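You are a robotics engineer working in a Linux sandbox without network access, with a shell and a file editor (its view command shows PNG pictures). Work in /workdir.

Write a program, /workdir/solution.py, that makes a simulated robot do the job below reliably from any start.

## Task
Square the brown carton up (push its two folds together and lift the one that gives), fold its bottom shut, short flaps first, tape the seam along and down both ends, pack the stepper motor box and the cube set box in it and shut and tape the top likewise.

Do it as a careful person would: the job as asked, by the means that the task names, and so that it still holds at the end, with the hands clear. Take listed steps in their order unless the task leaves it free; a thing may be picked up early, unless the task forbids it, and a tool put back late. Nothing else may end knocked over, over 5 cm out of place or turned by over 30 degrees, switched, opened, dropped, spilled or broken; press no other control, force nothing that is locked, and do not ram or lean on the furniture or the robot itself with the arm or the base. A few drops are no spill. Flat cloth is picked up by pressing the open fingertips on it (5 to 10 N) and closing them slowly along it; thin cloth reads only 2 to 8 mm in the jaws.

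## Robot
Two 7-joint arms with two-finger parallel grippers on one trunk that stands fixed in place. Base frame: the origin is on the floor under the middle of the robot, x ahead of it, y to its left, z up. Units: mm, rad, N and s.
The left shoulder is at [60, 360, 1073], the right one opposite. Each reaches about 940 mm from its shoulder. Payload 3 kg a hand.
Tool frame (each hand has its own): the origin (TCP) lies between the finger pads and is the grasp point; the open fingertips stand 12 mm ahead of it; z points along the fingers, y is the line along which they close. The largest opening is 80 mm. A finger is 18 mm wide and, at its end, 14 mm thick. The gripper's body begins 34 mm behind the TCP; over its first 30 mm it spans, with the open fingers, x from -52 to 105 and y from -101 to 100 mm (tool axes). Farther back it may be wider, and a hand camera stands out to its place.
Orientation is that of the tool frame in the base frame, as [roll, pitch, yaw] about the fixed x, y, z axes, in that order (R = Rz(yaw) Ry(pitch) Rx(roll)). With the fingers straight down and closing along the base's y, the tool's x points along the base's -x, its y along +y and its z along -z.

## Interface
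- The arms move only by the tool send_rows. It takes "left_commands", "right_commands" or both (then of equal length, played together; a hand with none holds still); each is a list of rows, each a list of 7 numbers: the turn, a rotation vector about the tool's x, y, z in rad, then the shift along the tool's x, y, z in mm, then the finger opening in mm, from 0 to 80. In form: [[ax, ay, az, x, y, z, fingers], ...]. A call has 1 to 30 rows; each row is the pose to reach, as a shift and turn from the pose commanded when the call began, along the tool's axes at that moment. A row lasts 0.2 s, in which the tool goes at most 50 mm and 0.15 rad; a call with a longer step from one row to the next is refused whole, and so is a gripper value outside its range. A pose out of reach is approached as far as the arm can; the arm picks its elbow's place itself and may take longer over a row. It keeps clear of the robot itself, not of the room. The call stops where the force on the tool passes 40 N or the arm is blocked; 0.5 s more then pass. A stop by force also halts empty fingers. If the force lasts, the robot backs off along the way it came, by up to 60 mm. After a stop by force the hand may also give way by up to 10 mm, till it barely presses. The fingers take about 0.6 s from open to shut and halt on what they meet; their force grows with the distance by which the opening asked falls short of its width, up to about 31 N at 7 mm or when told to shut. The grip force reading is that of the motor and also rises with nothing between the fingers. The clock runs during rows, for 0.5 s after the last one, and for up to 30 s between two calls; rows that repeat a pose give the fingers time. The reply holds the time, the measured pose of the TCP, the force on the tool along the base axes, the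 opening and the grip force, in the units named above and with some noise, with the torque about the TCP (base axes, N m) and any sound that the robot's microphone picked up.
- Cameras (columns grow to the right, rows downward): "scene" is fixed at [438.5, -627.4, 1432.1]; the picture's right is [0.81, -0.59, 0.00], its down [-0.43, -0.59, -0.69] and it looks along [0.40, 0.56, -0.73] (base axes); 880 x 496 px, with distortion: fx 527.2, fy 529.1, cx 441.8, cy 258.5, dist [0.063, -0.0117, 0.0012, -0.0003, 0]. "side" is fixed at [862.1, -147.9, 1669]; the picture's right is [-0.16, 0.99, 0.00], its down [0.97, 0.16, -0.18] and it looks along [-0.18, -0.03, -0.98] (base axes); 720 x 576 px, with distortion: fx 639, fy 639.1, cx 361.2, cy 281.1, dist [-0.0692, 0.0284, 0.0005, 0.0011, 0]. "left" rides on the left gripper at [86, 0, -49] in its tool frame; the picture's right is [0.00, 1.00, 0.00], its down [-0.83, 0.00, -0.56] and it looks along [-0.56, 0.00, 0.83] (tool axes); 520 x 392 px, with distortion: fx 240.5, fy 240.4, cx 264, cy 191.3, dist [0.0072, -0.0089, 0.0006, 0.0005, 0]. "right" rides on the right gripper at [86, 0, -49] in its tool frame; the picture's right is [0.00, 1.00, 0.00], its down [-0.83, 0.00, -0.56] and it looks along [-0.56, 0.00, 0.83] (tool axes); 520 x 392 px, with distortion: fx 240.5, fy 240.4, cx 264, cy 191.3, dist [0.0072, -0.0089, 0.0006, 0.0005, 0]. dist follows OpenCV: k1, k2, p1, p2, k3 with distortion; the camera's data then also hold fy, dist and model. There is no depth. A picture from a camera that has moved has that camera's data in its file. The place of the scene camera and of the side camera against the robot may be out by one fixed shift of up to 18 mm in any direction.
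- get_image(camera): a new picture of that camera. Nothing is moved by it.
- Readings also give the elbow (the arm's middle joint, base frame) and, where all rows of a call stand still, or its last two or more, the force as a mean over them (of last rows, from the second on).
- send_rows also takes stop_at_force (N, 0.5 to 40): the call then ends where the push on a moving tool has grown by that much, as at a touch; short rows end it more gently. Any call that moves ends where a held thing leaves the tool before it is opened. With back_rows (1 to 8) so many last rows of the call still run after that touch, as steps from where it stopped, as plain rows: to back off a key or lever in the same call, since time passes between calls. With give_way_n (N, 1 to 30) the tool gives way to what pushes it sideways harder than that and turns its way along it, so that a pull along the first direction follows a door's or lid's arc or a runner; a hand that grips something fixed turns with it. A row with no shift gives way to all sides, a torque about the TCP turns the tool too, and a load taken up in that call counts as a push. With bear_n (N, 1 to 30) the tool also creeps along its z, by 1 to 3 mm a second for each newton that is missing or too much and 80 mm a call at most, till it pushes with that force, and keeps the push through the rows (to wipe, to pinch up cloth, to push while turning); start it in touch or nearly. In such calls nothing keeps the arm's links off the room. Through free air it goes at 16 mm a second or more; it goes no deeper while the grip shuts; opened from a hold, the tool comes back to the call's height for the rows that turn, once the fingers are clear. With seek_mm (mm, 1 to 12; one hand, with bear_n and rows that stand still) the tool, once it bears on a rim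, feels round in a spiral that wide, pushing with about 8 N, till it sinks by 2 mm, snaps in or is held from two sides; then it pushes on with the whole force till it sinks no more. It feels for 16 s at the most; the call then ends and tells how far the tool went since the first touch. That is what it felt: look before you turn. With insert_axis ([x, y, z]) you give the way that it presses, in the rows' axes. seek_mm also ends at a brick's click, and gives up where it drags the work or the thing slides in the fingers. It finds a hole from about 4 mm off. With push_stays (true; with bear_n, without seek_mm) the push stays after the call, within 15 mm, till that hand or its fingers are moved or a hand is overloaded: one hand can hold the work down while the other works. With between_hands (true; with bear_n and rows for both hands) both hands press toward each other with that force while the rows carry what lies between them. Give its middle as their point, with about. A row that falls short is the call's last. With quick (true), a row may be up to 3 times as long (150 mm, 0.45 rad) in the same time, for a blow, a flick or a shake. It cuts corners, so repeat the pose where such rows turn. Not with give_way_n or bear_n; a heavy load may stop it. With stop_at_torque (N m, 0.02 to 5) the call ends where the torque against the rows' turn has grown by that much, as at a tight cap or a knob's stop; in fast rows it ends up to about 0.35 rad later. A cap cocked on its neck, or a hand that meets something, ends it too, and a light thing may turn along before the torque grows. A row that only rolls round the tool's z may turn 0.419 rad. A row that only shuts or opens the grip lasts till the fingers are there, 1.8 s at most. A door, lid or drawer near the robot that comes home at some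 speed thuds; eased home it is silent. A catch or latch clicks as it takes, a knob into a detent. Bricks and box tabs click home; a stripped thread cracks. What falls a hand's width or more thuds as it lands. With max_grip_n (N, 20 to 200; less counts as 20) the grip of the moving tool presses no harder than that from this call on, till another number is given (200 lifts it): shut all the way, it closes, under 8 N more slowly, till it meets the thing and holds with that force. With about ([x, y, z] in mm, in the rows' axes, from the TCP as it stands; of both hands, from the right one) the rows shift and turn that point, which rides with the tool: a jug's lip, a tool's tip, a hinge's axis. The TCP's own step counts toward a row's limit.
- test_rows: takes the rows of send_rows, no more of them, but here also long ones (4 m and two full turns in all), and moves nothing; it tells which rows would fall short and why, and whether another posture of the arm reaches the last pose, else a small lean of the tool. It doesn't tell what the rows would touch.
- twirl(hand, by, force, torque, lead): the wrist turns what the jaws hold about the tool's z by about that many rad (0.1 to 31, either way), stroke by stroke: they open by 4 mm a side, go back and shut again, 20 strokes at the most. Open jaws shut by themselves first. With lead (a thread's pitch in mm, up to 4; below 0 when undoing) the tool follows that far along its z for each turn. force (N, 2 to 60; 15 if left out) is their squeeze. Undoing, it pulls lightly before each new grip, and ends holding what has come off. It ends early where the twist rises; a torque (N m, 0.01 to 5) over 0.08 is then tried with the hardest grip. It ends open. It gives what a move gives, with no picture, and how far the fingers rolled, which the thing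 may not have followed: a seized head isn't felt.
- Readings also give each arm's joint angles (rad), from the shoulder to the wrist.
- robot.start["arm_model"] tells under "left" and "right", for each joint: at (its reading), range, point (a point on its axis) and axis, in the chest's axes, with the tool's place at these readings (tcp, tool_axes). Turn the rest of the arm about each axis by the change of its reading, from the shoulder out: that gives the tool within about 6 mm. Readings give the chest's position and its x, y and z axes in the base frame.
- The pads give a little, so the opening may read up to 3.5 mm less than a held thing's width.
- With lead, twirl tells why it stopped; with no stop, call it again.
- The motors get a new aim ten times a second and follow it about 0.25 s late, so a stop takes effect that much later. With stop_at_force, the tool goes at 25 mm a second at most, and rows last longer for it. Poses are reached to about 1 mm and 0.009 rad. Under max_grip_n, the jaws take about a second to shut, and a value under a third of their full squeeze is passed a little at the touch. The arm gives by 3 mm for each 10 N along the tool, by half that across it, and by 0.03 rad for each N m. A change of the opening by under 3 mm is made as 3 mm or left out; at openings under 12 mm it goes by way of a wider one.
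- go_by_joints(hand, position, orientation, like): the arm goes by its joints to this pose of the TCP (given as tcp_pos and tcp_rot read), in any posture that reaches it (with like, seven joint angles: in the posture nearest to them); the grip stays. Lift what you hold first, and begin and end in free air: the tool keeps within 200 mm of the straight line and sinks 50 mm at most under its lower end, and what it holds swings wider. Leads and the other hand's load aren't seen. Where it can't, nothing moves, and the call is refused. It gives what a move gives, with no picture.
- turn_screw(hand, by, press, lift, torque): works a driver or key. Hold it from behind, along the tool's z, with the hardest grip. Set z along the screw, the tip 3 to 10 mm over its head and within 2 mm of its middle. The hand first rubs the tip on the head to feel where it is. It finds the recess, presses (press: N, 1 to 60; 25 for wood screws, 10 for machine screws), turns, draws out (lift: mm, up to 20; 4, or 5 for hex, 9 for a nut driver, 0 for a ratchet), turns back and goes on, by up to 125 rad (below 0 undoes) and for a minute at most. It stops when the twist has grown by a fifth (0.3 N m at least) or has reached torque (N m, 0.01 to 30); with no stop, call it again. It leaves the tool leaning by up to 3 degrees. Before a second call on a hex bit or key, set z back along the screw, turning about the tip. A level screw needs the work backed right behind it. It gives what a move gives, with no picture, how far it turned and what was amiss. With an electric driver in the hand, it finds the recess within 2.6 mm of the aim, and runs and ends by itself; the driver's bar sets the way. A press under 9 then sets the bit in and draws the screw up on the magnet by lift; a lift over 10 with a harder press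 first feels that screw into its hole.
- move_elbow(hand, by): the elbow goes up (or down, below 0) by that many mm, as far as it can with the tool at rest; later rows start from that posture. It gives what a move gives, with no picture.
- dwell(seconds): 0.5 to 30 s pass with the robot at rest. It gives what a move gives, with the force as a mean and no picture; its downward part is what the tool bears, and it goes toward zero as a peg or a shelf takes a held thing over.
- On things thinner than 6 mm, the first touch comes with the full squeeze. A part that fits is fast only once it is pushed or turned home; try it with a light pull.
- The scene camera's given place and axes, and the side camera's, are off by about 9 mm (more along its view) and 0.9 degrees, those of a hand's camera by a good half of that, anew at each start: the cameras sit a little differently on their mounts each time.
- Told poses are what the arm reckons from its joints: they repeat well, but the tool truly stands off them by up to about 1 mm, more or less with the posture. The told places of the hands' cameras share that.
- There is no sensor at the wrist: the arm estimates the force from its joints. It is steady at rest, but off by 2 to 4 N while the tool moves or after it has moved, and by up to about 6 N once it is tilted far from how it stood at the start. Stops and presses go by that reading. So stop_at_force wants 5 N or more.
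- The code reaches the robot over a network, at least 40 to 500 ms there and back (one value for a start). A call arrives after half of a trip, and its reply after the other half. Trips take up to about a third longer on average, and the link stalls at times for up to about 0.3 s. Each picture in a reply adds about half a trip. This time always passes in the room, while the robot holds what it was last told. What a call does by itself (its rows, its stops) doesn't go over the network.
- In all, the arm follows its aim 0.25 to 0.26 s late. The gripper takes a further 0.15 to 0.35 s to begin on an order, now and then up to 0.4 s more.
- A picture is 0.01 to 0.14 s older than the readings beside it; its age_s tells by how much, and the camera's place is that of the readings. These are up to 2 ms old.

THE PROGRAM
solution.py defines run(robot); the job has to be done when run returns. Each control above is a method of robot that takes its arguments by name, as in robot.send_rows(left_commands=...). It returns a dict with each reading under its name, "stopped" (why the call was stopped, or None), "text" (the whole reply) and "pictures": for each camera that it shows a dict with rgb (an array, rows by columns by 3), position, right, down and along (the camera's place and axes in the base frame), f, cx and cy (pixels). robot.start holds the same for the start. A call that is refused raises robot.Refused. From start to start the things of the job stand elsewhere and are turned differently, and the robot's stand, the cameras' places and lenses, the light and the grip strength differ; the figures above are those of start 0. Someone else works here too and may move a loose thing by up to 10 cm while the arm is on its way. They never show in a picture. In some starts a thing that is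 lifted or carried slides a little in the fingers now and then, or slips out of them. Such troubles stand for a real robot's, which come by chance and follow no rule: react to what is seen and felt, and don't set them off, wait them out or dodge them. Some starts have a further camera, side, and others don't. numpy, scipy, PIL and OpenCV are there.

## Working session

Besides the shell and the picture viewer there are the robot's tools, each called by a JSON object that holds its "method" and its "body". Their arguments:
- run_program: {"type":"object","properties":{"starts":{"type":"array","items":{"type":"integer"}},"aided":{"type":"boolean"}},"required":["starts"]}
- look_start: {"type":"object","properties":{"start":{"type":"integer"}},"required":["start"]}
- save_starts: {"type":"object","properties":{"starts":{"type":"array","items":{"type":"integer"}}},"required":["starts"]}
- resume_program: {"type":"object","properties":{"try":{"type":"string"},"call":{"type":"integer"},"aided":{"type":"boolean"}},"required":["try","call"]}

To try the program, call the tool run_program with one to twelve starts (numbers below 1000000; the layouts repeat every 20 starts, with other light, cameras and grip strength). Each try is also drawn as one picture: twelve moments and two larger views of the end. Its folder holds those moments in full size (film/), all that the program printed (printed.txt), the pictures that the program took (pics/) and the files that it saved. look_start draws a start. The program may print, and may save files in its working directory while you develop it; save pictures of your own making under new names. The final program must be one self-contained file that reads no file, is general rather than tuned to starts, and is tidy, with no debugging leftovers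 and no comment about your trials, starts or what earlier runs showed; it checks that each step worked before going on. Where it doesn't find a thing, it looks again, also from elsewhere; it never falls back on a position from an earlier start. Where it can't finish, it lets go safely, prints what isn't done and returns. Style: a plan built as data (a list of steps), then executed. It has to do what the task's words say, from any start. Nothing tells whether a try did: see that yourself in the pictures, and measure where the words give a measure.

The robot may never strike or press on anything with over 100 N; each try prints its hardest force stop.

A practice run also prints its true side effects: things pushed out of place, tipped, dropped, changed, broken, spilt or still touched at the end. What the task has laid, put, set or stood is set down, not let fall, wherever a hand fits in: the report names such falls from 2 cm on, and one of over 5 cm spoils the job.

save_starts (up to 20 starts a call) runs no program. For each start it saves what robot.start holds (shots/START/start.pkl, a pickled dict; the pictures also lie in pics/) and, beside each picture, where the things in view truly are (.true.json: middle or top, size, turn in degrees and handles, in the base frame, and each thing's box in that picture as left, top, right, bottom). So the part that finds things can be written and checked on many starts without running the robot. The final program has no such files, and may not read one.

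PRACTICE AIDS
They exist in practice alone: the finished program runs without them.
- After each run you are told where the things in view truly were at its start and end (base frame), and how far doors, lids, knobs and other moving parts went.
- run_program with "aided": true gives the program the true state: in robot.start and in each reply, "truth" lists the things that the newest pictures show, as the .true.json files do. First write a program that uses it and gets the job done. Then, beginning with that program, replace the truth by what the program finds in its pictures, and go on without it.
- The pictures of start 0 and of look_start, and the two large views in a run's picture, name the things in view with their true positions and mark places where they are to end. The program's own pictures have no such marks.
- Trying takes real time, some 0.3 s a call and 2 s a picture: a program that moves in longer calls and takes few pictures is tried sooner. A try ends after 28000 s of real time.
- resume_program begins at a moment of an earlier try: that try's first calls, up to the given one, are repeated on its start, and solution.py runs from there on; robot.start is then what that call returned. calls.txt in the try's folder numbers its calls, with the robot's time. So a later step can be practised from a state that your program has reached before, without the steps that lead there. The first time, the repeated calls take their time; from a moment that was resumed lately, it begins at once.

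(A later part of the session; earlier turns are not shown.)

```bash
cd /workdir && cat fin/e_job.py fin/j_tape.py fin/k_plan.py
```

```text
# ---------------------------------------------------------------- the job's state, and looking for things

WIDE_LOOKS = [{'left': looking([470, 230, 1190], [740, 130, 740]), 'right': looking([470, -330, 1190], [740, -400, 740])},
              {'left': looking([600, 330, 1230], [700, -50, 740]), 'right': looking([600, -330, 1230], [720, -120, 740])},
              {'left': looking([560, 150, 1230], [720, 300, 740]), 'right': looking([560, -450, 1230], [780, -600, 740])}]
ROUND_LOOKS = [((145, 55, 420), (-135, 55, 420)), ((125, 70, 400), (-115, 38, 400)), ((120, 55, 280), (-85, 52, 340)),
               ((85, 52, 340), (-110, 74, 400)), ((105, 38, 400), (-125, 56, 280))]
CLOSE_LOOKS = [(0, 58, 300), (50, 50, 340), (-50, 55, 340), (0, 48, 380)]
CARTON_LOOKS = [((130, 50, 340), (-60, 50, 340)), ((145, 38, 380), (-66, 36, 330)), ((110, 55, 420), (-120, 55, 420))]


class Job:
    """The robot, and what is known of the bench and the things on it."""

    def __init__(self, robot):
        self.arms = Arms(robot)
        self.cameras = {hand: Camera() for hand in HANDS}
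        self.bench, self.near_edge, self.left_end = 750.0, None, None
        self.carton, self.gun, self.boxes, self.views = None, None, {}, []
        self.carton_maybe = []          # other ways in which it may lie, should it fall
        self.gun_home = None            # where the gun lay before it was touched
        self.gun_hold = None            # the tool's pose in the gun's frame, while taping
        self.handle_taken = None        # how its handle looked in the jaws at first

    def station(self):
        """(x, y, yaw) at which both hands can work on the standing carton."""
        return max(685, self.near_edge + 90), -70, -14

    def on_bench(self, x, y):
        return (np.abs(x - self.near_edge - 270) < 280) & (np.abs(self.left_end - 440 - y) < 450)

    def bench_block(self):
        return block((self.near_edge, 1400), (-900, 900), (0, self.bench))

    def headroom(self):
        return max([self.bench + 110] + [highest(c.parts()) + 20 for c in [self.carton] + self.carton_maybe if c])

    def high(self, T, hang=0):
        """This pose, raised till the hand, and what hangs that far under it, clears everything."""
        low = min(lowest(placed(T, hand_shape(80))), T[2, 3] - hang)
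        return moved(T, Z * max(self.headroom() - low, 0))

    def over(self, hand, goal, hang=0):
        """A way straight up, over everything and straight down."""
        start = self.arms.aim[hand]
        return [self.high(T, hang) for T in [start] + line(hand, start, goal, 4)] + [goal]

    def reaches(self, **goals):
        return self.arms.reaches(**{hand: self.over(hand, goal) for hand, goal in goals.items()})

    def travel(self, grips=None, **goals):
        self.arms.move(**{hand: self.high(self.arms.aim[hand]) for hand in goals})
        self.arms.move(grips=grips, settle=1, **{hand: self.over(hand, goal) for hand, goal in goals.items()})

    def rest(self, *hands):
        self.travel(grips=dict.fromkeys(hands, 80), **{hand: REST[hand] for hand in hands})

    def view(self, hand):
        picture = self.arms.robot.get_image(camera=hand)['pictures'][hand]
        return View(picture, self.cameras[hand], self.arms.at(hand), self.arms.opening(hand))

    def look(self, poses):
        """Pictures from these poses, or from one of them where the arms can't take both."""
        for hands in dict.fromkeys([tuple(poses), *zip(poses)]):
            goals = {hand: poses[hand] if hand in hands else REST[hand] for hand in HANDS}
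            if self.reaches(**goals):
                self.travel(grips=dict.fromkeys(hands, 80), **goals)
                self.views = [self.view(hand) for hand in hands]
                return self.views
        return []

    def seek(self, name, find, looks, known=None):
        """Look from one place after another till the thing is found; with known views, each look adds to them."""
        for poses in looks + WIDE_LOOKS:
            views = self.look(poses)
            if known is not None:
                known += views
            found = find(known or views) if views else None
            if found is not None:
                self.views = known or views
                return found
        raise Trouble(f'the {name} is not to be seen')

    def come_to_carton(self, grips, **goals):
        """Go near the carton and see that it is still there."""
        self.travel(grips=grips, **goals)
        if carton_shift(self.carton, [self.view(hand) for hand in goals]) > 14:
            raise Trouble('the carton is not where it was')

    def close_looks(self, hand, target):
        azimuth = yaw_of(SHOULDER[hand] - target)
        poses = [orbit(target, azimuth + off, *rest) for off, *rest in CLOSE_LOOKS]
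        return [{hand: T} for T in poses if within_arm(hand, T)]

    def see_carton(self, skip=0, **expected):
        """Measure the carton, which is expected to have changed so."""
        def find(views):
            found = filter(None, (find_carton(views, guess) for guess in [old] + self.carton_maybe))
            return max(found, key=lambda carton: overlap(carton.parts(), views, 'card'), default=None)

        old = self.carton = replace(self.carton, **expected)
        target = np.array([old.x, old.y, (self.bench + highest(old.parts())) / 2])
        looks = [{hand: orbit(target, *angles) for hand, angles in zip(HANDS, pair)} for pair in CARTON_LOOKS[skip:]]
        self.carton, self.carton_maybe = self.seek('carton', find, looks), []
        return self.carton

    def check_carton(self, complaint, good, **expected):
        """Measure the carton after a step; if it seems not good, look again from elsewhere before complaining."""
        if not any(good(self.see_carton(skip, **expected)) for skip in (0, 1)):
            raise Trouble(complaint)

    def see_box(self, name):
        old = self.boxes[name]
        looks = self.close_looks('left' if old.y > -30 else 'right', np.array([old.x, old.y, self.bench + 20]))
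        self.boxes[name] = self.seek(name, lambda views: find_box(name, views, self.bench, self.on_bench), looks)
        return self.boxes[name]

    def see_gun(self):
        """Find the gun; if it has moved, look again from close by."""
        def find(views):
            return find_gun(views, self.bench, 0.72 if len(views) < 3 else 0.5)

        for _ in range(3):
            expected = self.gun
            self.gun = self.seek('tape gun', find, self.close_looks('right', carry(expected, [-40, 0, 0])), [])
            if flat_distance(self.gun[:3, 3], expected[:3, 3]) < 50:
                break
        return self.gun


def survey(job):
    """Find the flat carton and the gun, set the cameras right on the carton, then find the bench's edges and the boxes."""
    def flat_carton(views):
        for camera in job.cameras.values():
            camera.bench_tint = bench_tint([v for v in views if v.camera is camera] or views, job.bench)
        return find_flat_carton(views, job.bench)

    def in_views(name, find):
        found = find(views)
        return job.seek(name, find, []) if found is None else found

    views = []
    rough = job.seek('flat carton', flat_carton, [], views)
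    job.gun = in_views('tape gun', lambda some: find_gun(some, job.bench, 0.5))
    if flat_distance(job.gun[:3, 3], SHOULDER['right']) > 950:
        raise Trouble('the tape gun lies out of reach')
    middle = np.array([rough.x, rough.y, job.bench])
    left_middle = np.array([690, max(rough.y, -60), job.bench])
    for left, right in ROUND_LOOKS:
        views += job.look({'left': looking(carry(orbit(left_middle, *left), CAMERA_PLACE), (left_middle + middle) / 2),
                           'right': orbit(np.minimum(middle, [730, np.inf, np.inf]), *right)})
    job.carton = calibrate(list(job.cameras.values()), views, rough)
    if job.carton is None:
        raise Trouble('the pictures of the flat carton do not agree')
    job.bench = job.carton.bench
    job.near_edge, job.left_end = bench_edges(views, job.bench)
    for name in BOX_SIZE:
        job.boxes[name] = in_views(name, lambda some: find_box(name, some, job.bench, job.on_bench))


# ---------------------------------------------------------------- taping, in the frame of the carton's mouth
# The roller runs up the far end, toward the robot along the seam and down the near end.

ROLLER_RADIUS = 12.0
END = LENGTH / 2 + BOARD + ROLLER_RADIUS            # x of the roller against the far end
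TOP = BOARD / 2 + ROLLER_RADIUS                     # its z on the shut flaps
TAIL = 50                                           # how far the tape goes down each end
BESIDE = -190                                       # y of the gun where it passes the carton


def roller_at(job, x, z, lean, y=0):
    """The tool pose that has the roller here, with the handle leant toward the robot from upright."""
    s, c = sin_cos(lean)
    rotation = facing(-Y, X * s - Z * c)
    return job.carton.mouth() @ pose([x, y, z] - rotation @ ROLLER, rotation) @ job.gun_hold


def on_seam(x, z, y=0):
    """The left fingers on both long flaps."""
    return fingertip([x, y, z], leaning(-X, 25), 1)


def beside_seam(x, z, y=58):
    """The left fingers on the carton's left edge, clear of the gun."""
    return fingertip([x, y, z], leaning(Y, 40), 1)


def at_gun_place(job):
    """The tool with the gun in its place; if that has pivoted in the jaws, the bench turns it back."""
    return pose((job.gun @ job.gun_hold)[:3, 3], (job.gun @ GUN_GRIP)[:3, :3])


def gun_way(job):
    """Low over the bench from the gun's place, back from what stands behind it, to upright beside the carton."""
    grip = at_gun_place(job)
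    back = pose([660, min(grip[1, 3], job.carton.y - 370), grip[2, 3]], grip[:3, :3])
    return [gun_over_bench(job, T, job.gun_hold, 25)
            for T in [grip, back] + line('right', back, roller_at(job, 30, 0, 0, BESIDE), 8)]


def check_hold(job, firm=False):
    """Allow for how the gun has turned and slid in the jaws since it was taken; to tape, it must be firm in them."""
    shift = job.handle_taken @ np.linalg.inv(held_handle(job.view('right')))
    job.gun_hold = GUN_GRIP @ shift
    if firm and np.linalg.norm(shift[:3, 3]) > 7:
        raise Trouble('the tape gun has slid in the jaws')


def take_gun(job):
    grip_gun(job, GUN_GRIP)
    job.gun_hold, job.handle_taken = GUN_GRIP, held_handle(job.view('right'))
    job.arms.move(right=gun_way(job), step=25, spin=7)


def put_gun_back(job):
    """From anywhere on its way, or beside the carton."""
    check_hold(job)
    way = gun_way(job)
    nearest = min(range(len(way)), key=lambda k: np.linalg.norm((way[k] - job.arms.aim['right']) @ [100, 100, 100, 1]))
    job.arms.move(right=way[nearest::-1], step=25, spin=7)
    check_hold(job)
    release_gun(job, job.gun, at_gun_place(job))


def take_gun_away(job):
    """From wherever the taping was broken off."""
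    mouth = job.carton.mouth()
    job.rest('left')
    now = job.arms.aim['right']
    if carry(np.linalg.inv(mouth), now[:3, 3])[1] > BESIDE + 30:
        clear = moved(now, 20 * heading(yaw_of(now[:3, 3] - mouth[:3, 3])))
        job.arms.move(step=15, right=[clear, moved(clear, max(mouth[2, 3] + 230 - now[2, 3], 30) * Z),
                                      roller_at(job, 30, 70, 0, BESIDE)])
    put_gun_back(job)


class Roller:
    """Moves the roller through points (x, z, lean) over the seam.

    The arm gives a little, so how far the roller stays behind its aim tells how hard it presses."""

    def __init__(self, job, start):
        self.job, self.aims = job, [np.array(start)]

    def go(self, *points, step=4, spin=4):
        """Returns by how much, in x and z, the roller is off the last point."""
        job, aims, first = self.job, self.aims, len(self.aims)
        for point in points:
            aims.extend(np.linspace(aims[-1], point, 2 + int(abs(point[2] - aims[-1][2]) / 6))[1:])
        job.arms.move(right=[roller_at(job, *aim) for aim in aims[first:]], step=step, spin=spin, settle=2)
        gun = np.linalg.inv(job.carton.mouth()) @ job.arms.at('right') @ np.linalg.inv(job.gun_hold)
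        return carry(gun, ROLLER)[::2] - aims[-1][:2]

    def press(self, way, lag, *points):
        """Roll along a face, aiming as far into it, this way, as it takes to lag so much; returns that depth."""
        way, depth = np.array([*way, 0]), 0
        check_hold(self.job, firm=True)
        free = self.go(points[0] - 11 * way, step=10)
        for point in points:
            while (missing := lag - (free - self.go(point + depth * way)) @ way[:2]) > 0.5 and depth < 17:
                depth += min(1.2 * missing, 4)
            if lag - missing < 2:
                raise Trouble('the roller does not bear on the carton')
        return depth


def run_tape(job):
    """Lay one strip and cut it; tell whether it was heard to part."""
    arms, mouth, roller = job.arms, job.carton.mouth(), Roller(job, (END + 20, -TAIL, 0))
    check_hold(job, firm=True)
    arms.move(right=[roller_at(job, END + 20, -TAIL, 0, y) for y in (-115, 0)], step=20)
    far = END - min(roller.press((-1, 0), 8, *[(END, z, 0) for z in (-TAIL, -26, -3)]), 8.5)
    roller.go(*[(far - inward, z, 0) for inward, z in ((0, 4), (1, 8), (2, 11), (4, 13), (7, 14.5), (10, 22))])
    top = TOP - roller.press((0, -1), 3.2, (END - 20, TOP, 5))
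    roller.go((60, top, 10), (10, top, 10), step=5)
    arms.move(left=[mouth @ on_seam(-75, 8), mouth @ on_seam(-85, 40, 10)], step=10)
    arms.move(left=[mouth @ beside_seam(*p) for p in ((-60, 60, 100), (0, 30, 70), (0, 8))], step=25, grips={'left': 80})
    arms.move(left=mouth @ beside_seam(0, -8), step=3, settle=2)
    roller.go((-100, top, 10), (-104, top, 10), (-END - 8, TOP + 4, 10), step=5)
    roller.go((-END - 12, TOP, 88), step=20, spin=6)
    near = roller.press((1, 0), 3.4, *[(-END, z, 88) for z in (-6, -28, -TAIL)]) - END
    arms.sounds.clear()
    for lean in (55, 35, 25):
        roller.go((near - 2, -TAIL, lean), step=12)
        if 'snap' in arms.sounds:
            break
    roller.go((-END - 30, -TAIL, lean), step=10)
    arms.move(left=mouth @ beside_seam(0, 12), step=8)
    arms.move(left=mouth @ beside_seam(0, 110, 200), step=25,
              right=[roller_at(job, -END - 30, -TAIL, 25, -135), roller_at(job, 30, -TAIL, 0, BESIDE)])
    return 'snap' in arms.sounds


def tape(job):
    """Hold the long flaps shut, tape the seam and both ends, and put the gun down."""
    centre_carton(job)
    arms, mouth = job.arms, job.carton.mouth()
    job.come_to_carton({'left': 46}, left=mouth @ on_seam(-75, 75))
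    arms.move(left=mouth @ on_seam(-75, 10), step=8)
    arms.move(left=mouth @ on_seam(-75, -3), step=4, settle=2)
    take_gun(job)
    if not run_tape(job):
        raise Trouble('the tape has not been cut')
    attempt('putting the gun down', put_gun_back, job)


def check_tape(job):
    job.check_carton('the tape does not cover the seam and both ends', flaps=(90, 90, 90, 90),
                     good=lambda carton: min(carton.flaps[::2]) > 76 and min(tape_shown(carton, job.views)) > 0.85)


# ---------------------------------------------------------------- the plan

@dataclass(frozen=True)
class Step:
    name: str
    act: callable
    args: tuple = ()
    tries: int = 4
    back: int = 0       # how many of the steps before it are repeated if it goes wrong


PLAN = [
    Step('find the things', survey),
    Step('move the boxes out of the way', stow_boxes, tries=6),
    Step('slide the flat carton into reach', slide_flat_carton),
    Step('square the carton', square, back=1),
    Step('stand it bottom up', stand),
    Step('spread the long bottom flaps', spread_long_flaps),
    Step('fold the short bottom flaps', fold_short_flaps, (True,)),
    Step('fold the long bottom flaps', fold_long_flaps, (False,)),
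    Step('ready the gun for the bottom', ready_gun),
    Step('tape the bottom', tape, tries=6, back=1),
    Step('leave the gun in its place', return_gun),
    Step('check the bottom tape', check_tape, back=3),
    Step('turn the carton over', turn_over),
    Step('spread the long top flaps', spread_long_flaps),
    Step('pack the stepper motor box', pack, (STEPPER, -1), tries=6),
    Step('pack the cube set box', pack, (CUBE, 1), tries=6),
    Step('fold the short top flaps', fold_short_flaps, (False,)),
    Step('fold the long top flaps', fold_long_flaps, (True,)),
    Step('ready the gun for the top', ready_gun),
    Step('tape the top', tape, tries=6, back=1),
    Step('leave the gun in its place again', return_gun),
    Step('check the top tape', check_tape, back=3),
]


def let_go(job, hands):
    if min(map(job.arms.opening, hands)) < 78:
        job.arms.jaws(**{hand: min(job.arms.opening(hand) + 20, 80) for hand in hands})
    job.rest(*hands)


def withdraw(job):
    """Put the gun back if it is in hand, let go, and take the hands up and away: together, or else one by one."""
    arms = job.arms
    if job.gun_hold is not None and arms.opening('right') > 15:
        attempt('taking the gun away', take_gun_away, job)
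    job.gun_hold = None
    for hands in (HANDS, ['right'], ['left'], ['right']):
        if attempt('letting go', let_go, job, hands) and all(np.allclose(arms.aim[h], REST[h]) for h in HANDS):
            break
    for hand in HANDS:
        if arms.aim[hand][2, 3] > job.headroom() - 60:
            arms.ease(hand, REST[hand])


def carry_out(job, step, again):
    """Do a step; if it is done again, the carton may have shifted."""
    if again and job.carton:
        job.see_carton()
    step.act(job, *step.args)


def run(robot):
    job, index, failures, done = Job(robot), 0, Counter(), True
    while index < len(PLAN):
        step = PLAN[index]
        done = attempt(step.name, carry_out, job, step, not done)
        withdraw(job)
        failures[step] += not done
        if failures[step] == step.tries:
            print('Not done: ' + '; '.join(left.name for left in PLAN[index:]) + '.')
            return
        index += 1 if done else -step.back
    print('The carton is packed, shut and taped.')
```

```bash
cd /workdir && cat fin/c_vision.py
```

```text
# ---------------------------------------------------------------- seeing

CAMERA_PLACE = np.array([86.0, 0.0, -49.0])     # in the tool frame
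CAMERA_AXES = np.column_stack([[0, 1, 0], [-0.8262, 0, -0.5634], [-0.5634, 0, 0.8262]])
CARD_TINT = np.array([0.17, -0.19])             # log(red / green), log(blue / green), less the bench's


def looking(eye, target):
    """The tool pose that has its camera at eye and the target in mid picture, fingers down."""
    along = unit(np.subtract(target, eye))
    right = unit(np.cross(along, -Z))
    R = np.column_stack([right, np.cross(along, right), along]) @ CAMERA_AXES.T
    return pose(eye - R @ CAMERA_PLACE, R)


def orbit(target, azimuth, elevation, distance):
    s, c = sin_cos(elevation)
    return looking(target + distance * (heading(azimuth) * c + Z * s), target)


class Camera:
    """What has been learnt of a hand camera: how it sits on its mount, and its colour cast."""

    def __init__(self):
        self.mount = np.eye(4)
        self.bench_tint = None


class View:
    """One picture of a hand camera."""

    def __init__(self, picture, camera, tool, opening):
        self.camera, self.tool, self.layers = camera, tool, {}
        self.lens = np.array([[picture['f'], 0, picture['cx']], [0, picture['fy'], picture['cy']], [0, 0, 1]])
        self.told = pose(picture['position'], Rotation.from_matrix(
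            np.column_stack([picture['right'], picture['down'], picture['along']])).as_matrix())
        rgb = cv2.undistort(picture['rgb'], self.lens, np.array(picture['dist'], float))
        light = np.log(cv2.GaussianBlur(rgb.astype(np.float32), (0, 0), 0.7) + 4)
        self.tint = light[..., [0, 2]] - light[..., [1]]
        self.light = light.mean(2)
        hidden = cv2.dilate(self.mask(placed(tool, finger_shape(opening))), np.ones((27, 27), np.uint8))
        self.usable = np.pad(1 - hidden[5:-5, 5:-5], 5).astype(np.float32)

    def project(self, points):
        T = self.told @ self.camera.mount
        local = (points - T[:3, 3]) @ T[:3, :3] @ self.lens.T
        return local[..., :2] / np.maximum(local[..., 2:], 8.0)

    def mask(self, parts):
        image = np.zeros(self.light.shape, np.uint8)
        for part in parts:
            corners = np.clip(self.project(part), -3000, 3000)
            cv2.fillConvexPoly(image, cv2.convexHull(np.round(corners * 8).astype(np.int32)), 1, shift=3)
        return image

    def layer(self, colour):
        """How far each pixel has this colour, from 0 to 1."""
        if colour not in self.layers:
            red, blue = np.moveaxis(self.tint - self.camera.bench_tint, 2, 0)
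            brown = (red * CARD_TINT[0] + blue * CARD_TINT[1]) / (CARD_TINT @ CARD_TINT)
            off = np.abs(red * CARD_TINT[1] - blue * CARD_TINT[0]) / (CARD_TINT @ CARD_TINT)
            if colour == 'blue':
                share = self.solid((blue - red > 0.65) & (blue > 0.1 - 0.9 * red), blue - red, 0.09)
            elif colour == 'green':
                share = self.solid((red < -0.2) & (blue < 0.1 - 0.9 * red), -red - blue / 2, 0.06)
            else:
                share = {'card': np.where(off < 0.4 + 0.35 * brown, (brown - 0.1) / 0.9, 0),
                         'bench': 2 - np.hypot(red, blue) / 0.04,
                         'red': (red + blue - 0.15) / 0.6 * (red > 0.2),
                         'orange': (-blue - 0.45) / 0.2 * (red > 0.25)}[colour]
            self.layers[colour] = np.clip(share, 0, 1).astype(np.float32)
        return self.layers[colour]

    def solid(self, strong, strength, faint):
        """A box's whole face: its strong colour, the thin rims of it round the white labels, and those."""
        ridges = cv2.morphologyEx(strength.astype(np.float32), cv2.MORPH_TOPHAT, np.ones((7, 7), np.uint8))
        blobs = (strong | (ridges > faint) & (strength > 1.3 * faint) & (self.light > 3.8)).astype(np.uint8)
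        count, labels = cv2.connectedComponents(blobs)
        solid = np.zeros(blobs.shape, np.uint8)
        for label in np.flatnonzero(np.bincount(labels[strong], minlength=count) > 15):
            core = np.argwhere(strong & (labels == label))
            points = np.argwhere(labels == label)
            points = points[np.hypot(*(points - core.mean(0)).T) < 1.2 * np.hypot(*np.ptp(core, axis=0))]
            cv2.fillConvexPoly(solid, cv2.convexHull(points[:, ::-1].astype(np.int32)), 1)
        return cv2.GaussianBlur(solid.astype(np.float32), (0, 0), 0.6)


def sample(image, pixels):
    pixels = pixels.astype(np.float32)
    return cv2.remap(image, pixels[..., 0], pixels[..., 1], cv2.INTER_LINEAR, borderValue=0)


def overlap(parts, views, colour):
    """How well the shape covers the colour and no more: 1 where they agree in all the views."""
    hit = size = spill = rim = 0.0
    for view in views:
        inside = view.mask(parts)
        x, y, w, h = cv2.boundingRect(inside)
        crop = np.s_[max(y - 8, 0):y + h + 8, max(x - 8, 0):x + w + 8]
        inside, usable, share = inside[crop], view.usable[crop], view.layer(colour)[crop]
        around = (cv2.dilate(inside, np.ones((13, 13), np.uint8)) - inside) * usable
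        inside = inside * usable
        hit, size = hit + (share * inside).sum(), size + inside.sum()
        spill, rim = spill + (share * around).sum(), rim + around.sum()
    return hit / (size + 30) - 0.5 * spill / (rim + 30)


def search(shape, guess, doubt, views, colour):
    """Roughly fit the numbers of shape(numbers), one at a time, so that the shape covers the colour."""
    votes = [(2 * view.layer(colour) - 1) * view.usable for view in views]

    def worth(values):
        parts = shape(values)
        return (sum(vote[view.mask(parts) > 0].sum() for view, vote in zip(views, votes))
                - 40 * np.sum(np.abs(values - guess) / doubt))

    numbers = guess
    for scale, loose in ((1, 3), (0.3, 3), (1, None), (0.3, None), (0.1, None)):
        for i in np.flatnonzero(doubt[:loose] > 3):
            steps = np.outer(np.linspace(-2, 2, 9) * doubt[i] * scale, np.eye(len(guess))[i])
            numbers = max(numbers + steps, key=worth)
    return numbers


def outline_matches(parts, view, colour, reach):
    """Points on the shape's outline, each with the nearby edge of the colour along its normal."""
    starts, ends, shares, normals = [], [], [], []
    corners, first = view.project(np.vstack(parts)), 0
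    for part in parts:
        ring = first + cv2.convexHull(corners[first:first + len(part)].astype(np.float32), returnPoints=False)[:, 0]
        first += len(part)
        for i, j in zip(ring, np.roll(ring, -1)):
            edge = corners[j] - corners[i]
            count = int(min(np.hypot(*edge) / 4, 150))
            if count:
                starts, ends = starts + [i] * count, ends + [j] * count
                shares += list((np.arange(count) + 0.5) / count)
                normals += [unit([edge[1], -edge[0]])] * count
    if not starts:
        return None
    blend = np.zeros((len(starts), len(corners)))
    blend[np.arange(len(starts)), starts] = 1 - np.array(shares)
    blend[np.arange(len(starts)), ends] = shares
    pixels, normals = view.project(blend @ np.vstack(parts)), np.array(normals)
    steps = np.arange(-reach - 3, reach + 3.1, 0.5)
    lines = pixels[:, None] + steps[:, None] * normals[:, None]
    inner = sample(view.mask(parts).astype(np.float32), pixels[:, None] + np.array([[2], [4]]) * normals[:, None])
    bell = np.arange(-6, 7) * np.exp(-np.arange(-6, 7) ** 2 / 14)
    drop = cv2.filter2D(sample(view.layer(colour), lines), -1, -bell[None] / bell[7:].sum())
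    drop *= cv2.erode(sample(view.usable, lines), np.ones((1, 13), np.uint8)) > 0.99
    best = 6 + np.argmax((drop * (1 - 0.3 * np.abs(steps) / reach))[:, 6:-6], axis=1)
    before, peak, after = (drop[np.arange(len(best)), best + k] for k in (-1, 0, 1))
    offset = steps[best] + np.clip(0.25 * (after - before) / np.maximum(2 * peak - before - after, 1e-4), -0.5, 0.5)
    shown = (inner.max(1) < 0.3) & (sample(view.usable, pixels[:, None])[:, 0] > 0.99)
    found = shown & (peak > 0.35)
    return blend[found], normals[found], (pixels + offset[:, None] * normals)[found], shown.sum()


def align(shape, guess, doubt, views, colour, reaches=(14, 8, 4, 3)):
    """Fit the numbers of shape(numbers) to the views; doubt is how far each may be out.

    Returns the numbers and the share of the outline that lies on an edge of the colour."""
    numbers = guess = np.array(guess, float)
    for reach in reaches:
        parts = shape(numbers)
        matches = [(view, *m) for view in views for m in [outline_matches(parts, view, colour, reach)] if m]

        def misses(values):
            corners = np.vstack(shape(values))
            return np.concatenate([((view.project(blend @ corners) - edge) * normals).sum(1)
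                                   for view, blend, normals, edge, _ in matches] + [np.zeros(0)])

        def cost(values):
            miss = misses(values)
            return np.r_[miss / (1 + (miss / (reach / 5)) ** 2) ** 0.35, (values - guess) / doubt]

        numbers = least_squares(cost, numbers, x_scale=doubt, max_nfev=15).x
    return numbers, (np.abs(misses(numbers)) < 2).sum() / (sum(m[-1] for m in matches) + 10)


class Map:
    """The bench seen from above, on a grid."""

    STEP = 5.0
    xs, ys = np.arange(330, 1150, STEP), np.arange(-850, 600, STEP)

    @classmethod
    def layers(cls, views, colour, height):
        """For each view the colour at this height, and whether the view shows the place."""
        grid = np.stack(np.broadcast_arrays(cls.xs[:, None], cls.ys[None], height), -1)
        pixels = [view.project(grid) for view in views]
        shown = np.array([sample(view.usable, p) > 0.99 for view, p in zip(views, pixels)])
        return np.array([sample(view.layer(colour), p) for view, p in zip(views, pixels)]) * shown, shown

    @classmethod
    def mean(cls, views, colour, height):
        shares, shown = cls.layers(views, colour, height)
        return (shares.sum(0) / (shown.sum(0) + 0.2)).astype(np.float32)

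    @classmethod
    def places(cls, image, parts, yaws, count=4):
        """The likeliest (x, y, yaw) of these parts' footprint in a map, best first."""
        half = int(np.hypot(*np.vstack(parts)[:, :2].T).max() / cls.STEP) + 6
        found = []
        for yaw in yaws:
            inside = np.zeros((2 * half + 1,) * 2, np.uint8)
            for part in placed(pose([0, 0, 0], turn(Z, yaw)), parts):
                cells = np.round(part[:, 1::-1] / cls.STEP + half).astype(np.int32)
                cv2.fillConvexPoly(inside, cv2.convexHull(cells), 1)
            around = cv2.dilate(inside, np.ones((9, 9), np.uint8)) - inside
            score = cv2.filter2D(image, -1, inside / inside.sum() - 0.6 * around / around.sum(),
                                 borderType=cv2.BORDER_CONSTANT)
            for _ in range(count):
                i, j = np.unravel_index(score.argmax(), score.shape)
                found.append((score[i, j], cls.xs[i], cls.ys[j], yaw))
                cv2.circle(score, (int(j), int(i)), 14, -1, -1)
        chosen = []
        for _, *place in sorted(found, reverse=True):
            if len(chosen) < count and all(np.hypot(place[0] - p[0], place[1] - p[1]) > 60 for p in chosen):
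                chosen.append(place)
        return chosen


def bench_tint(views, height):
    """The commonest pale, warm tint in the space before the robot."""
    grid = np.stack(np.meshgrid(np.arange(560, 1000, 6), np.arange(-550, 350, 6), [height]), -1)[:, :, 0]
    tints = np.vstack([sample(v.tint, v.project(grid))[sample(v.usable, v.project(grid)) > 0.99] for v in views])
    counts, reds, blues = np.histogram2d(*tints.T, bins=(26, 28), range=((-0.09, 0.17), (-0.28, 0.0)))
    i, j = np.unravel_index(cv2.GaussianBlur(counts, (0, 0), 1).argmax(), counts.shape)
    return np.median(tints[np.hypot(*(tints - [reds[i], blues[j]]).T) < 0.04], axis=0)


def bench_edges(views, bench):
    """x of the bench's near edge and y of its left end."""
    top = (Map.mean(views, 'bench', bench) > 0.6).astype(np.uint8)
    top = cv2.morphologyEx(top, cv2.MORPH_OPEN, np.ones((5, 5), np.uint8)).astype(bool)
    columns = top[:, (np.abs(Map.ys) < 300) & top.any(0)]
    near = np.percentile(Map.xs[columns.argmax(0)], 25)
    rows = top[(Map.xs > near) & (Map.xs < near + 280) & top.any(1)]
    return near, np.median(Map.ys[::-1][rows[:, ::-1].argmax(1)])


def find_flat_carton(views, bench):
    """The flat carton or None; its yaw runs from the fold nearer to its slots to the other."""
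    def shape(numbers):
        return Carton(bench, *numbers).parts()

    def slot_contrast(x, y, yaw):
        T = pose([x, y, bench + 11], turn(Z, yaw))
        lines = [carry(T, block(np.arange(u - 9, u + 10, 1.5), np.r_[-105:-50:5, 55:110:5], [0])).reshape(13, -1, 3)
                 for u in (-30, 30)]
        contrast = np.zeros(2)
        for view in views:
            pixels = [view.project(line) for line in lines]
            if all(sample(view.usable, p).min() > 0.99 for p in pixels):
                contrast += [np.mean(np.ptp(sample(view.light, p), axis=0)) for p in pixels]
        return contrast

    places = Map.places(Map.mean(views, 'card', bench + 8), shape((0, 0, 0)), range(-180, 0, 4), 2)
    (x, y, yaw), fit = max((align(shape, p, (30, 30, 10), views, 'card') for p in places), key=lambda f: f[1])
    near, far = slot_contrast(x, y, yaw)
    if fit < 0.3 or overlap(shape((x, y, yaw)), views, 'card') < 0.6 or near == far:
        return None
    place, _ = align(shape, (x, y, wrap(yaw if near > far else yaw + 180)), (10, 10, 3), views, 'card', (5, 3))
    return Carton(bench, *place)


def calibrate(cameras, views, carton):
    """Fit the cameras' mounts and the bench's height to the flat carton, seen from all round."""
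    def shape(numbers):
        for camera, mount in zip(cameras, numbers[4:].reshape(-1, 6)):
            camera.mount = pose(mount[:3], Rotation.from_rotvec(np.radians(mount[3:])).as_matrix())
        return Carton(*numbers[:4]).parts()

    guess = np.r_[carton.bench, carton.x, carton.y, carton.yaw, np.zeros(6 * len(cameras))]
    doubt = np.r_[40, 30, 30, 10, np.tile([4, 4, 4, 0.8, 0.8, 0.8], len(cameras))]
    numbers, fit = align(shape, guess, doubt, views, 'card', (20, 14, 8, 5, 3, 3))
    shape(numbers)
    return Carton(*numbers[:4]) if fit > 0.6 else None


def find_carton(views, expected):
    """The carton, lying or standing as expected but anywhere near and with its folds measured, or None."""
    def carton(numbers):
        return replace(expected, x=numbers[0], y=numbers[1], yaw=numbers[2], wall=numbers[3],
                       flaps=tuple(numbers[4:]))

    def shape(numbers):
        return carton(numbers).parts()

    upright = expected.roll == expected.pitch == 0
    guess = np.r_[expected.x, expected.y, expected.yaw, expected.wall, expected.flaps]
    doubt = np.r_[40, 40, 15, 40 if expected.roll else 0.5 if expected.other_flaps else 6, [45 if upright else 2] * 4]
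    rough = search(shape, guess, doubt, views, 'card')
    free, as_expected = (align(shape, start, np.minimum(doubt, 12), views, 'card', (8, 5, 3))
                         for start in (rough, np.r_[rough[:4], guess[4:]]))
    numbers, fit = free if free[1] > as_expected[1] + 0.03 else as_expected
    return carton(numbers) if fit > 0.55 and overlap(shape(numbers), views, 'card') > 0.65 else None


def carton_shift(carton, views):
    """How far, at its ends, the views show the carton to have been moved."""
    def shape(numbers):
        return replace(carton, x=numbers[0], y=numbers[1], yaw=numbers[2]).parts()

    guess = np.array([carton.x, carton.y, carton.yaw])
    shift = search(shape, guess, np.array([30, 30, 10]), views, 'card') - guess
    return np.hypot(*shift[:2]) + abs(np.radians(shift[2])) * LENGTH / 2


def tape_shown(carton, views):
    """The share of the far end, the seam and the near end that looks unlike the board on both sides of it."""
    mouth, shares = carton.mouth(), []
    down, along = range(-46, -7, 4), range(-94, 95, 4)
    for xs, zs, out in (([103], down, X), (along, [2], Z), ([-103], down, -X)):
        view = max(views, key=lambda v: unit(v.told[:3, 3] - mouth[:3, 3]) @ mouth[:3, :3] @ out)

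        def colour(ys):
            pixels = view.project(np.array([carry(mouth, block(xs, [y], zs)) for y in ys]))
            return np.median(np.dstack([sample(view.tint, pixels), 0.4 * sample(view.light, pixels)]), axis=0)

        board = (colour((-48, -44, -40)) + colour((40, 44, 48))) / 2
        shares.append(np.mean(np.linalg.norm(colour((-16, -12, -8, 8, 12, 16)) - board, axis=1) > 0.05))
    return shares


def refit_box(name, box, views, reaches=(14, 8, 4, 3)):
    """The box fitted from about where it is, and how well it then agrees with the views."""
    def shape(numbers):
        return Box(box.level, *numbers, box.size).parts()

    place, fit = align(shape, (box.x, box.y, box.yaw), (40, 40, 60), views, BOX_COLOUR[name], reaches)
    return Box(box.level, *place, box.size), (fit + overlap(shape(place), views, BOX_COLOUR[name])) / 2


def find_box(name, views, level, where):
    """The box, on whichever face it rests, at a place for which where(x, y) holds; or None."""
    colour, (a, b, c) = BOX_COLOUR[name], BOX_SIZE[name]
    best, score = None, 0.55
    image = Map.mean(views, colour, level + c * 0.6) * where(Map.xs[:, None], Map.ys[None])
    for x, y, _ in Map.places(image, [CORNERS * 28], [0], 3):
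        near = [v for v in views if overlap([CORNERS * 15 + [x, y, level + 20]], [v], colour) > 0.05]
        for size, yaw in itertools.product({(a, b, c), (a, c, b), (b, c, a)} if near else (), (0, 45, 90, 135)):
            box, worth = refit_box(name, Box(level, x, y, yaw, size), near, (20, 10, 5, 3))
            worth += 0.03 * (size == (a, b, c))
            if worth > score and where(box.x, box.y):
                best, score = box, worth
    return best


def refit_gun(gun, views):
    """The gun fitted from about where it is, and how well it then agrees with the views.

    If it lies flat, it stays so; if not, its handle alone is fitted, which shows from all sides."""
    def place(numbers):
        shift = pose(numbers[:3], Rotation.from_rotvec(np.radians(numbers[3:])).as_matrix())
        return pose(middle) @ shift @ moved(gun, -middle)

    def shape(numbers):
        return placed(place(numbers), red)

    middle = carry(gun, HANDLE_MIDDLE)
    red, loose = (GUN_RED[gun[2, 2] > 0], 0.01) if lies_flat(gun) else ([GUN_HANDLE], 15)
    numbers, fit = align(shape, np.zeros(6), (30, 30, loose, loose, loose, 15), views, 'red', (24, 14, 8, 4, 3))
    parts = shape(numbers)
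    return place(numbers), (fit + min(overlap(parts, views, 'red'), overlap(parts[:1], views, 'red'))) / 2


def find_gun(views, bench, least_worth):
    """The pose of the tape gun, or None. It lies on either side or, after a fall, may lean or stand on edge."""
    def fits(rest):
        parts = placed(rest, GUN_RED[rest[2, 2] > 0] if lies_flat(rest) else [GUN_HANDLE])
        image = Map.mean(views, 'red', np.mean([part[:, 2].mean() for part in parts]) + 5)
        return [refit_gun(pose([x, y, 0], turn(Z, yaw)) @ rest, views)
                for x, y, yaw in Map.places(image, parts, range(0, 360 if lies_flat(rest) else 180, 6), 2)]

    def merit(fit):
        """Its nose also has to account for the tape's orange, and it has to touch the bench."""
        gun, worth = fit
        inside = sum((share * view.mask([carry(gun, GUN_NOSE)])).sum() for share, view in zip(orange, views))
        return worth + 0.25 * lies_flat(gun) + inside / (np.sum(orange) + 50) - abs(gun_bottom(gun) - bench) / 200

    orange = [view.layer('orange') * view.usable for view in views]
    found = [fit for upright in (True, False) for fit in fits(lying_gun(0, 0, 0, bench, upright))]
    gun, worth = max(found, key=lambda fit: fit[1])
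    if worth < 0.72 and len(views) > 2:
        ways_round = [pose(HANDLE_MIDDLE, np.diag(signs)) @ pose(-HANDLE_MIDDLE) for signs in CORNERS if signs.prod() > 0]
        for height, slope, roll in itertools.product((25, 70, 115, 160), (-30, 30), (0, 90)):
            rest = pose(Z * (bench + height), turn(Y, slope) @ turn(X, roll)) @ pose(-HANDLE_MIDDLE)
            found += [(handle @ way, worth) for handle, worth in fits(rest) for way in ways_round]
        gun, worth = max(found, key=merit)
    return gun if worth > least_worth else None


def held_handle(view):
    """The gun's handle in the tool frame. It runs right under the camera: its width in each row tells its distance.

    Its end is out of the picture, unless it has slid along."""
    red = cv2.morphologyEx((view.layer('red') > 0.4).astype(np.uint8), cv2.MORPH_OPEN, np.ones((15, 15), np.uint8))
    labels, rows = cv2.connectedComponents(red)[1], np.arange(12, 270, 3)
    widths = (labels[rows] == 1 + np.bincount(labels[rows].ravel(), minlength=2)[1:].argmax()).sum(1)
    sharp = (widths > 50) & ((widths < 190) | (rows > 250))
    if sharp.sum() < 3:
        raise Trouble('the tape gun is not in the jaws')
    rays = np.array([[view.lens[0, 2], row, 1] for row in rows[sharp]]) @ np.linalg.inv(view.lens).T
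    back = carry(np.linalg.inv(view.tool) @ view.told @ view.camera.mount,
                 rays * view.lens[0, 0] * HANDLE_WIDTH / widths[sharp, None])
    slope, z = np.polyfit(np.r_[back[:, 0], 0], np.r_[back[:, 2] + HANDLE_HALF_HEIGHT, 0], 1)
    return pose([0 if widths[0] > 50 else back[:, 0].max() - 103, 0, z], turn(Y, -np.degrees(np.arctan(slope))))
```

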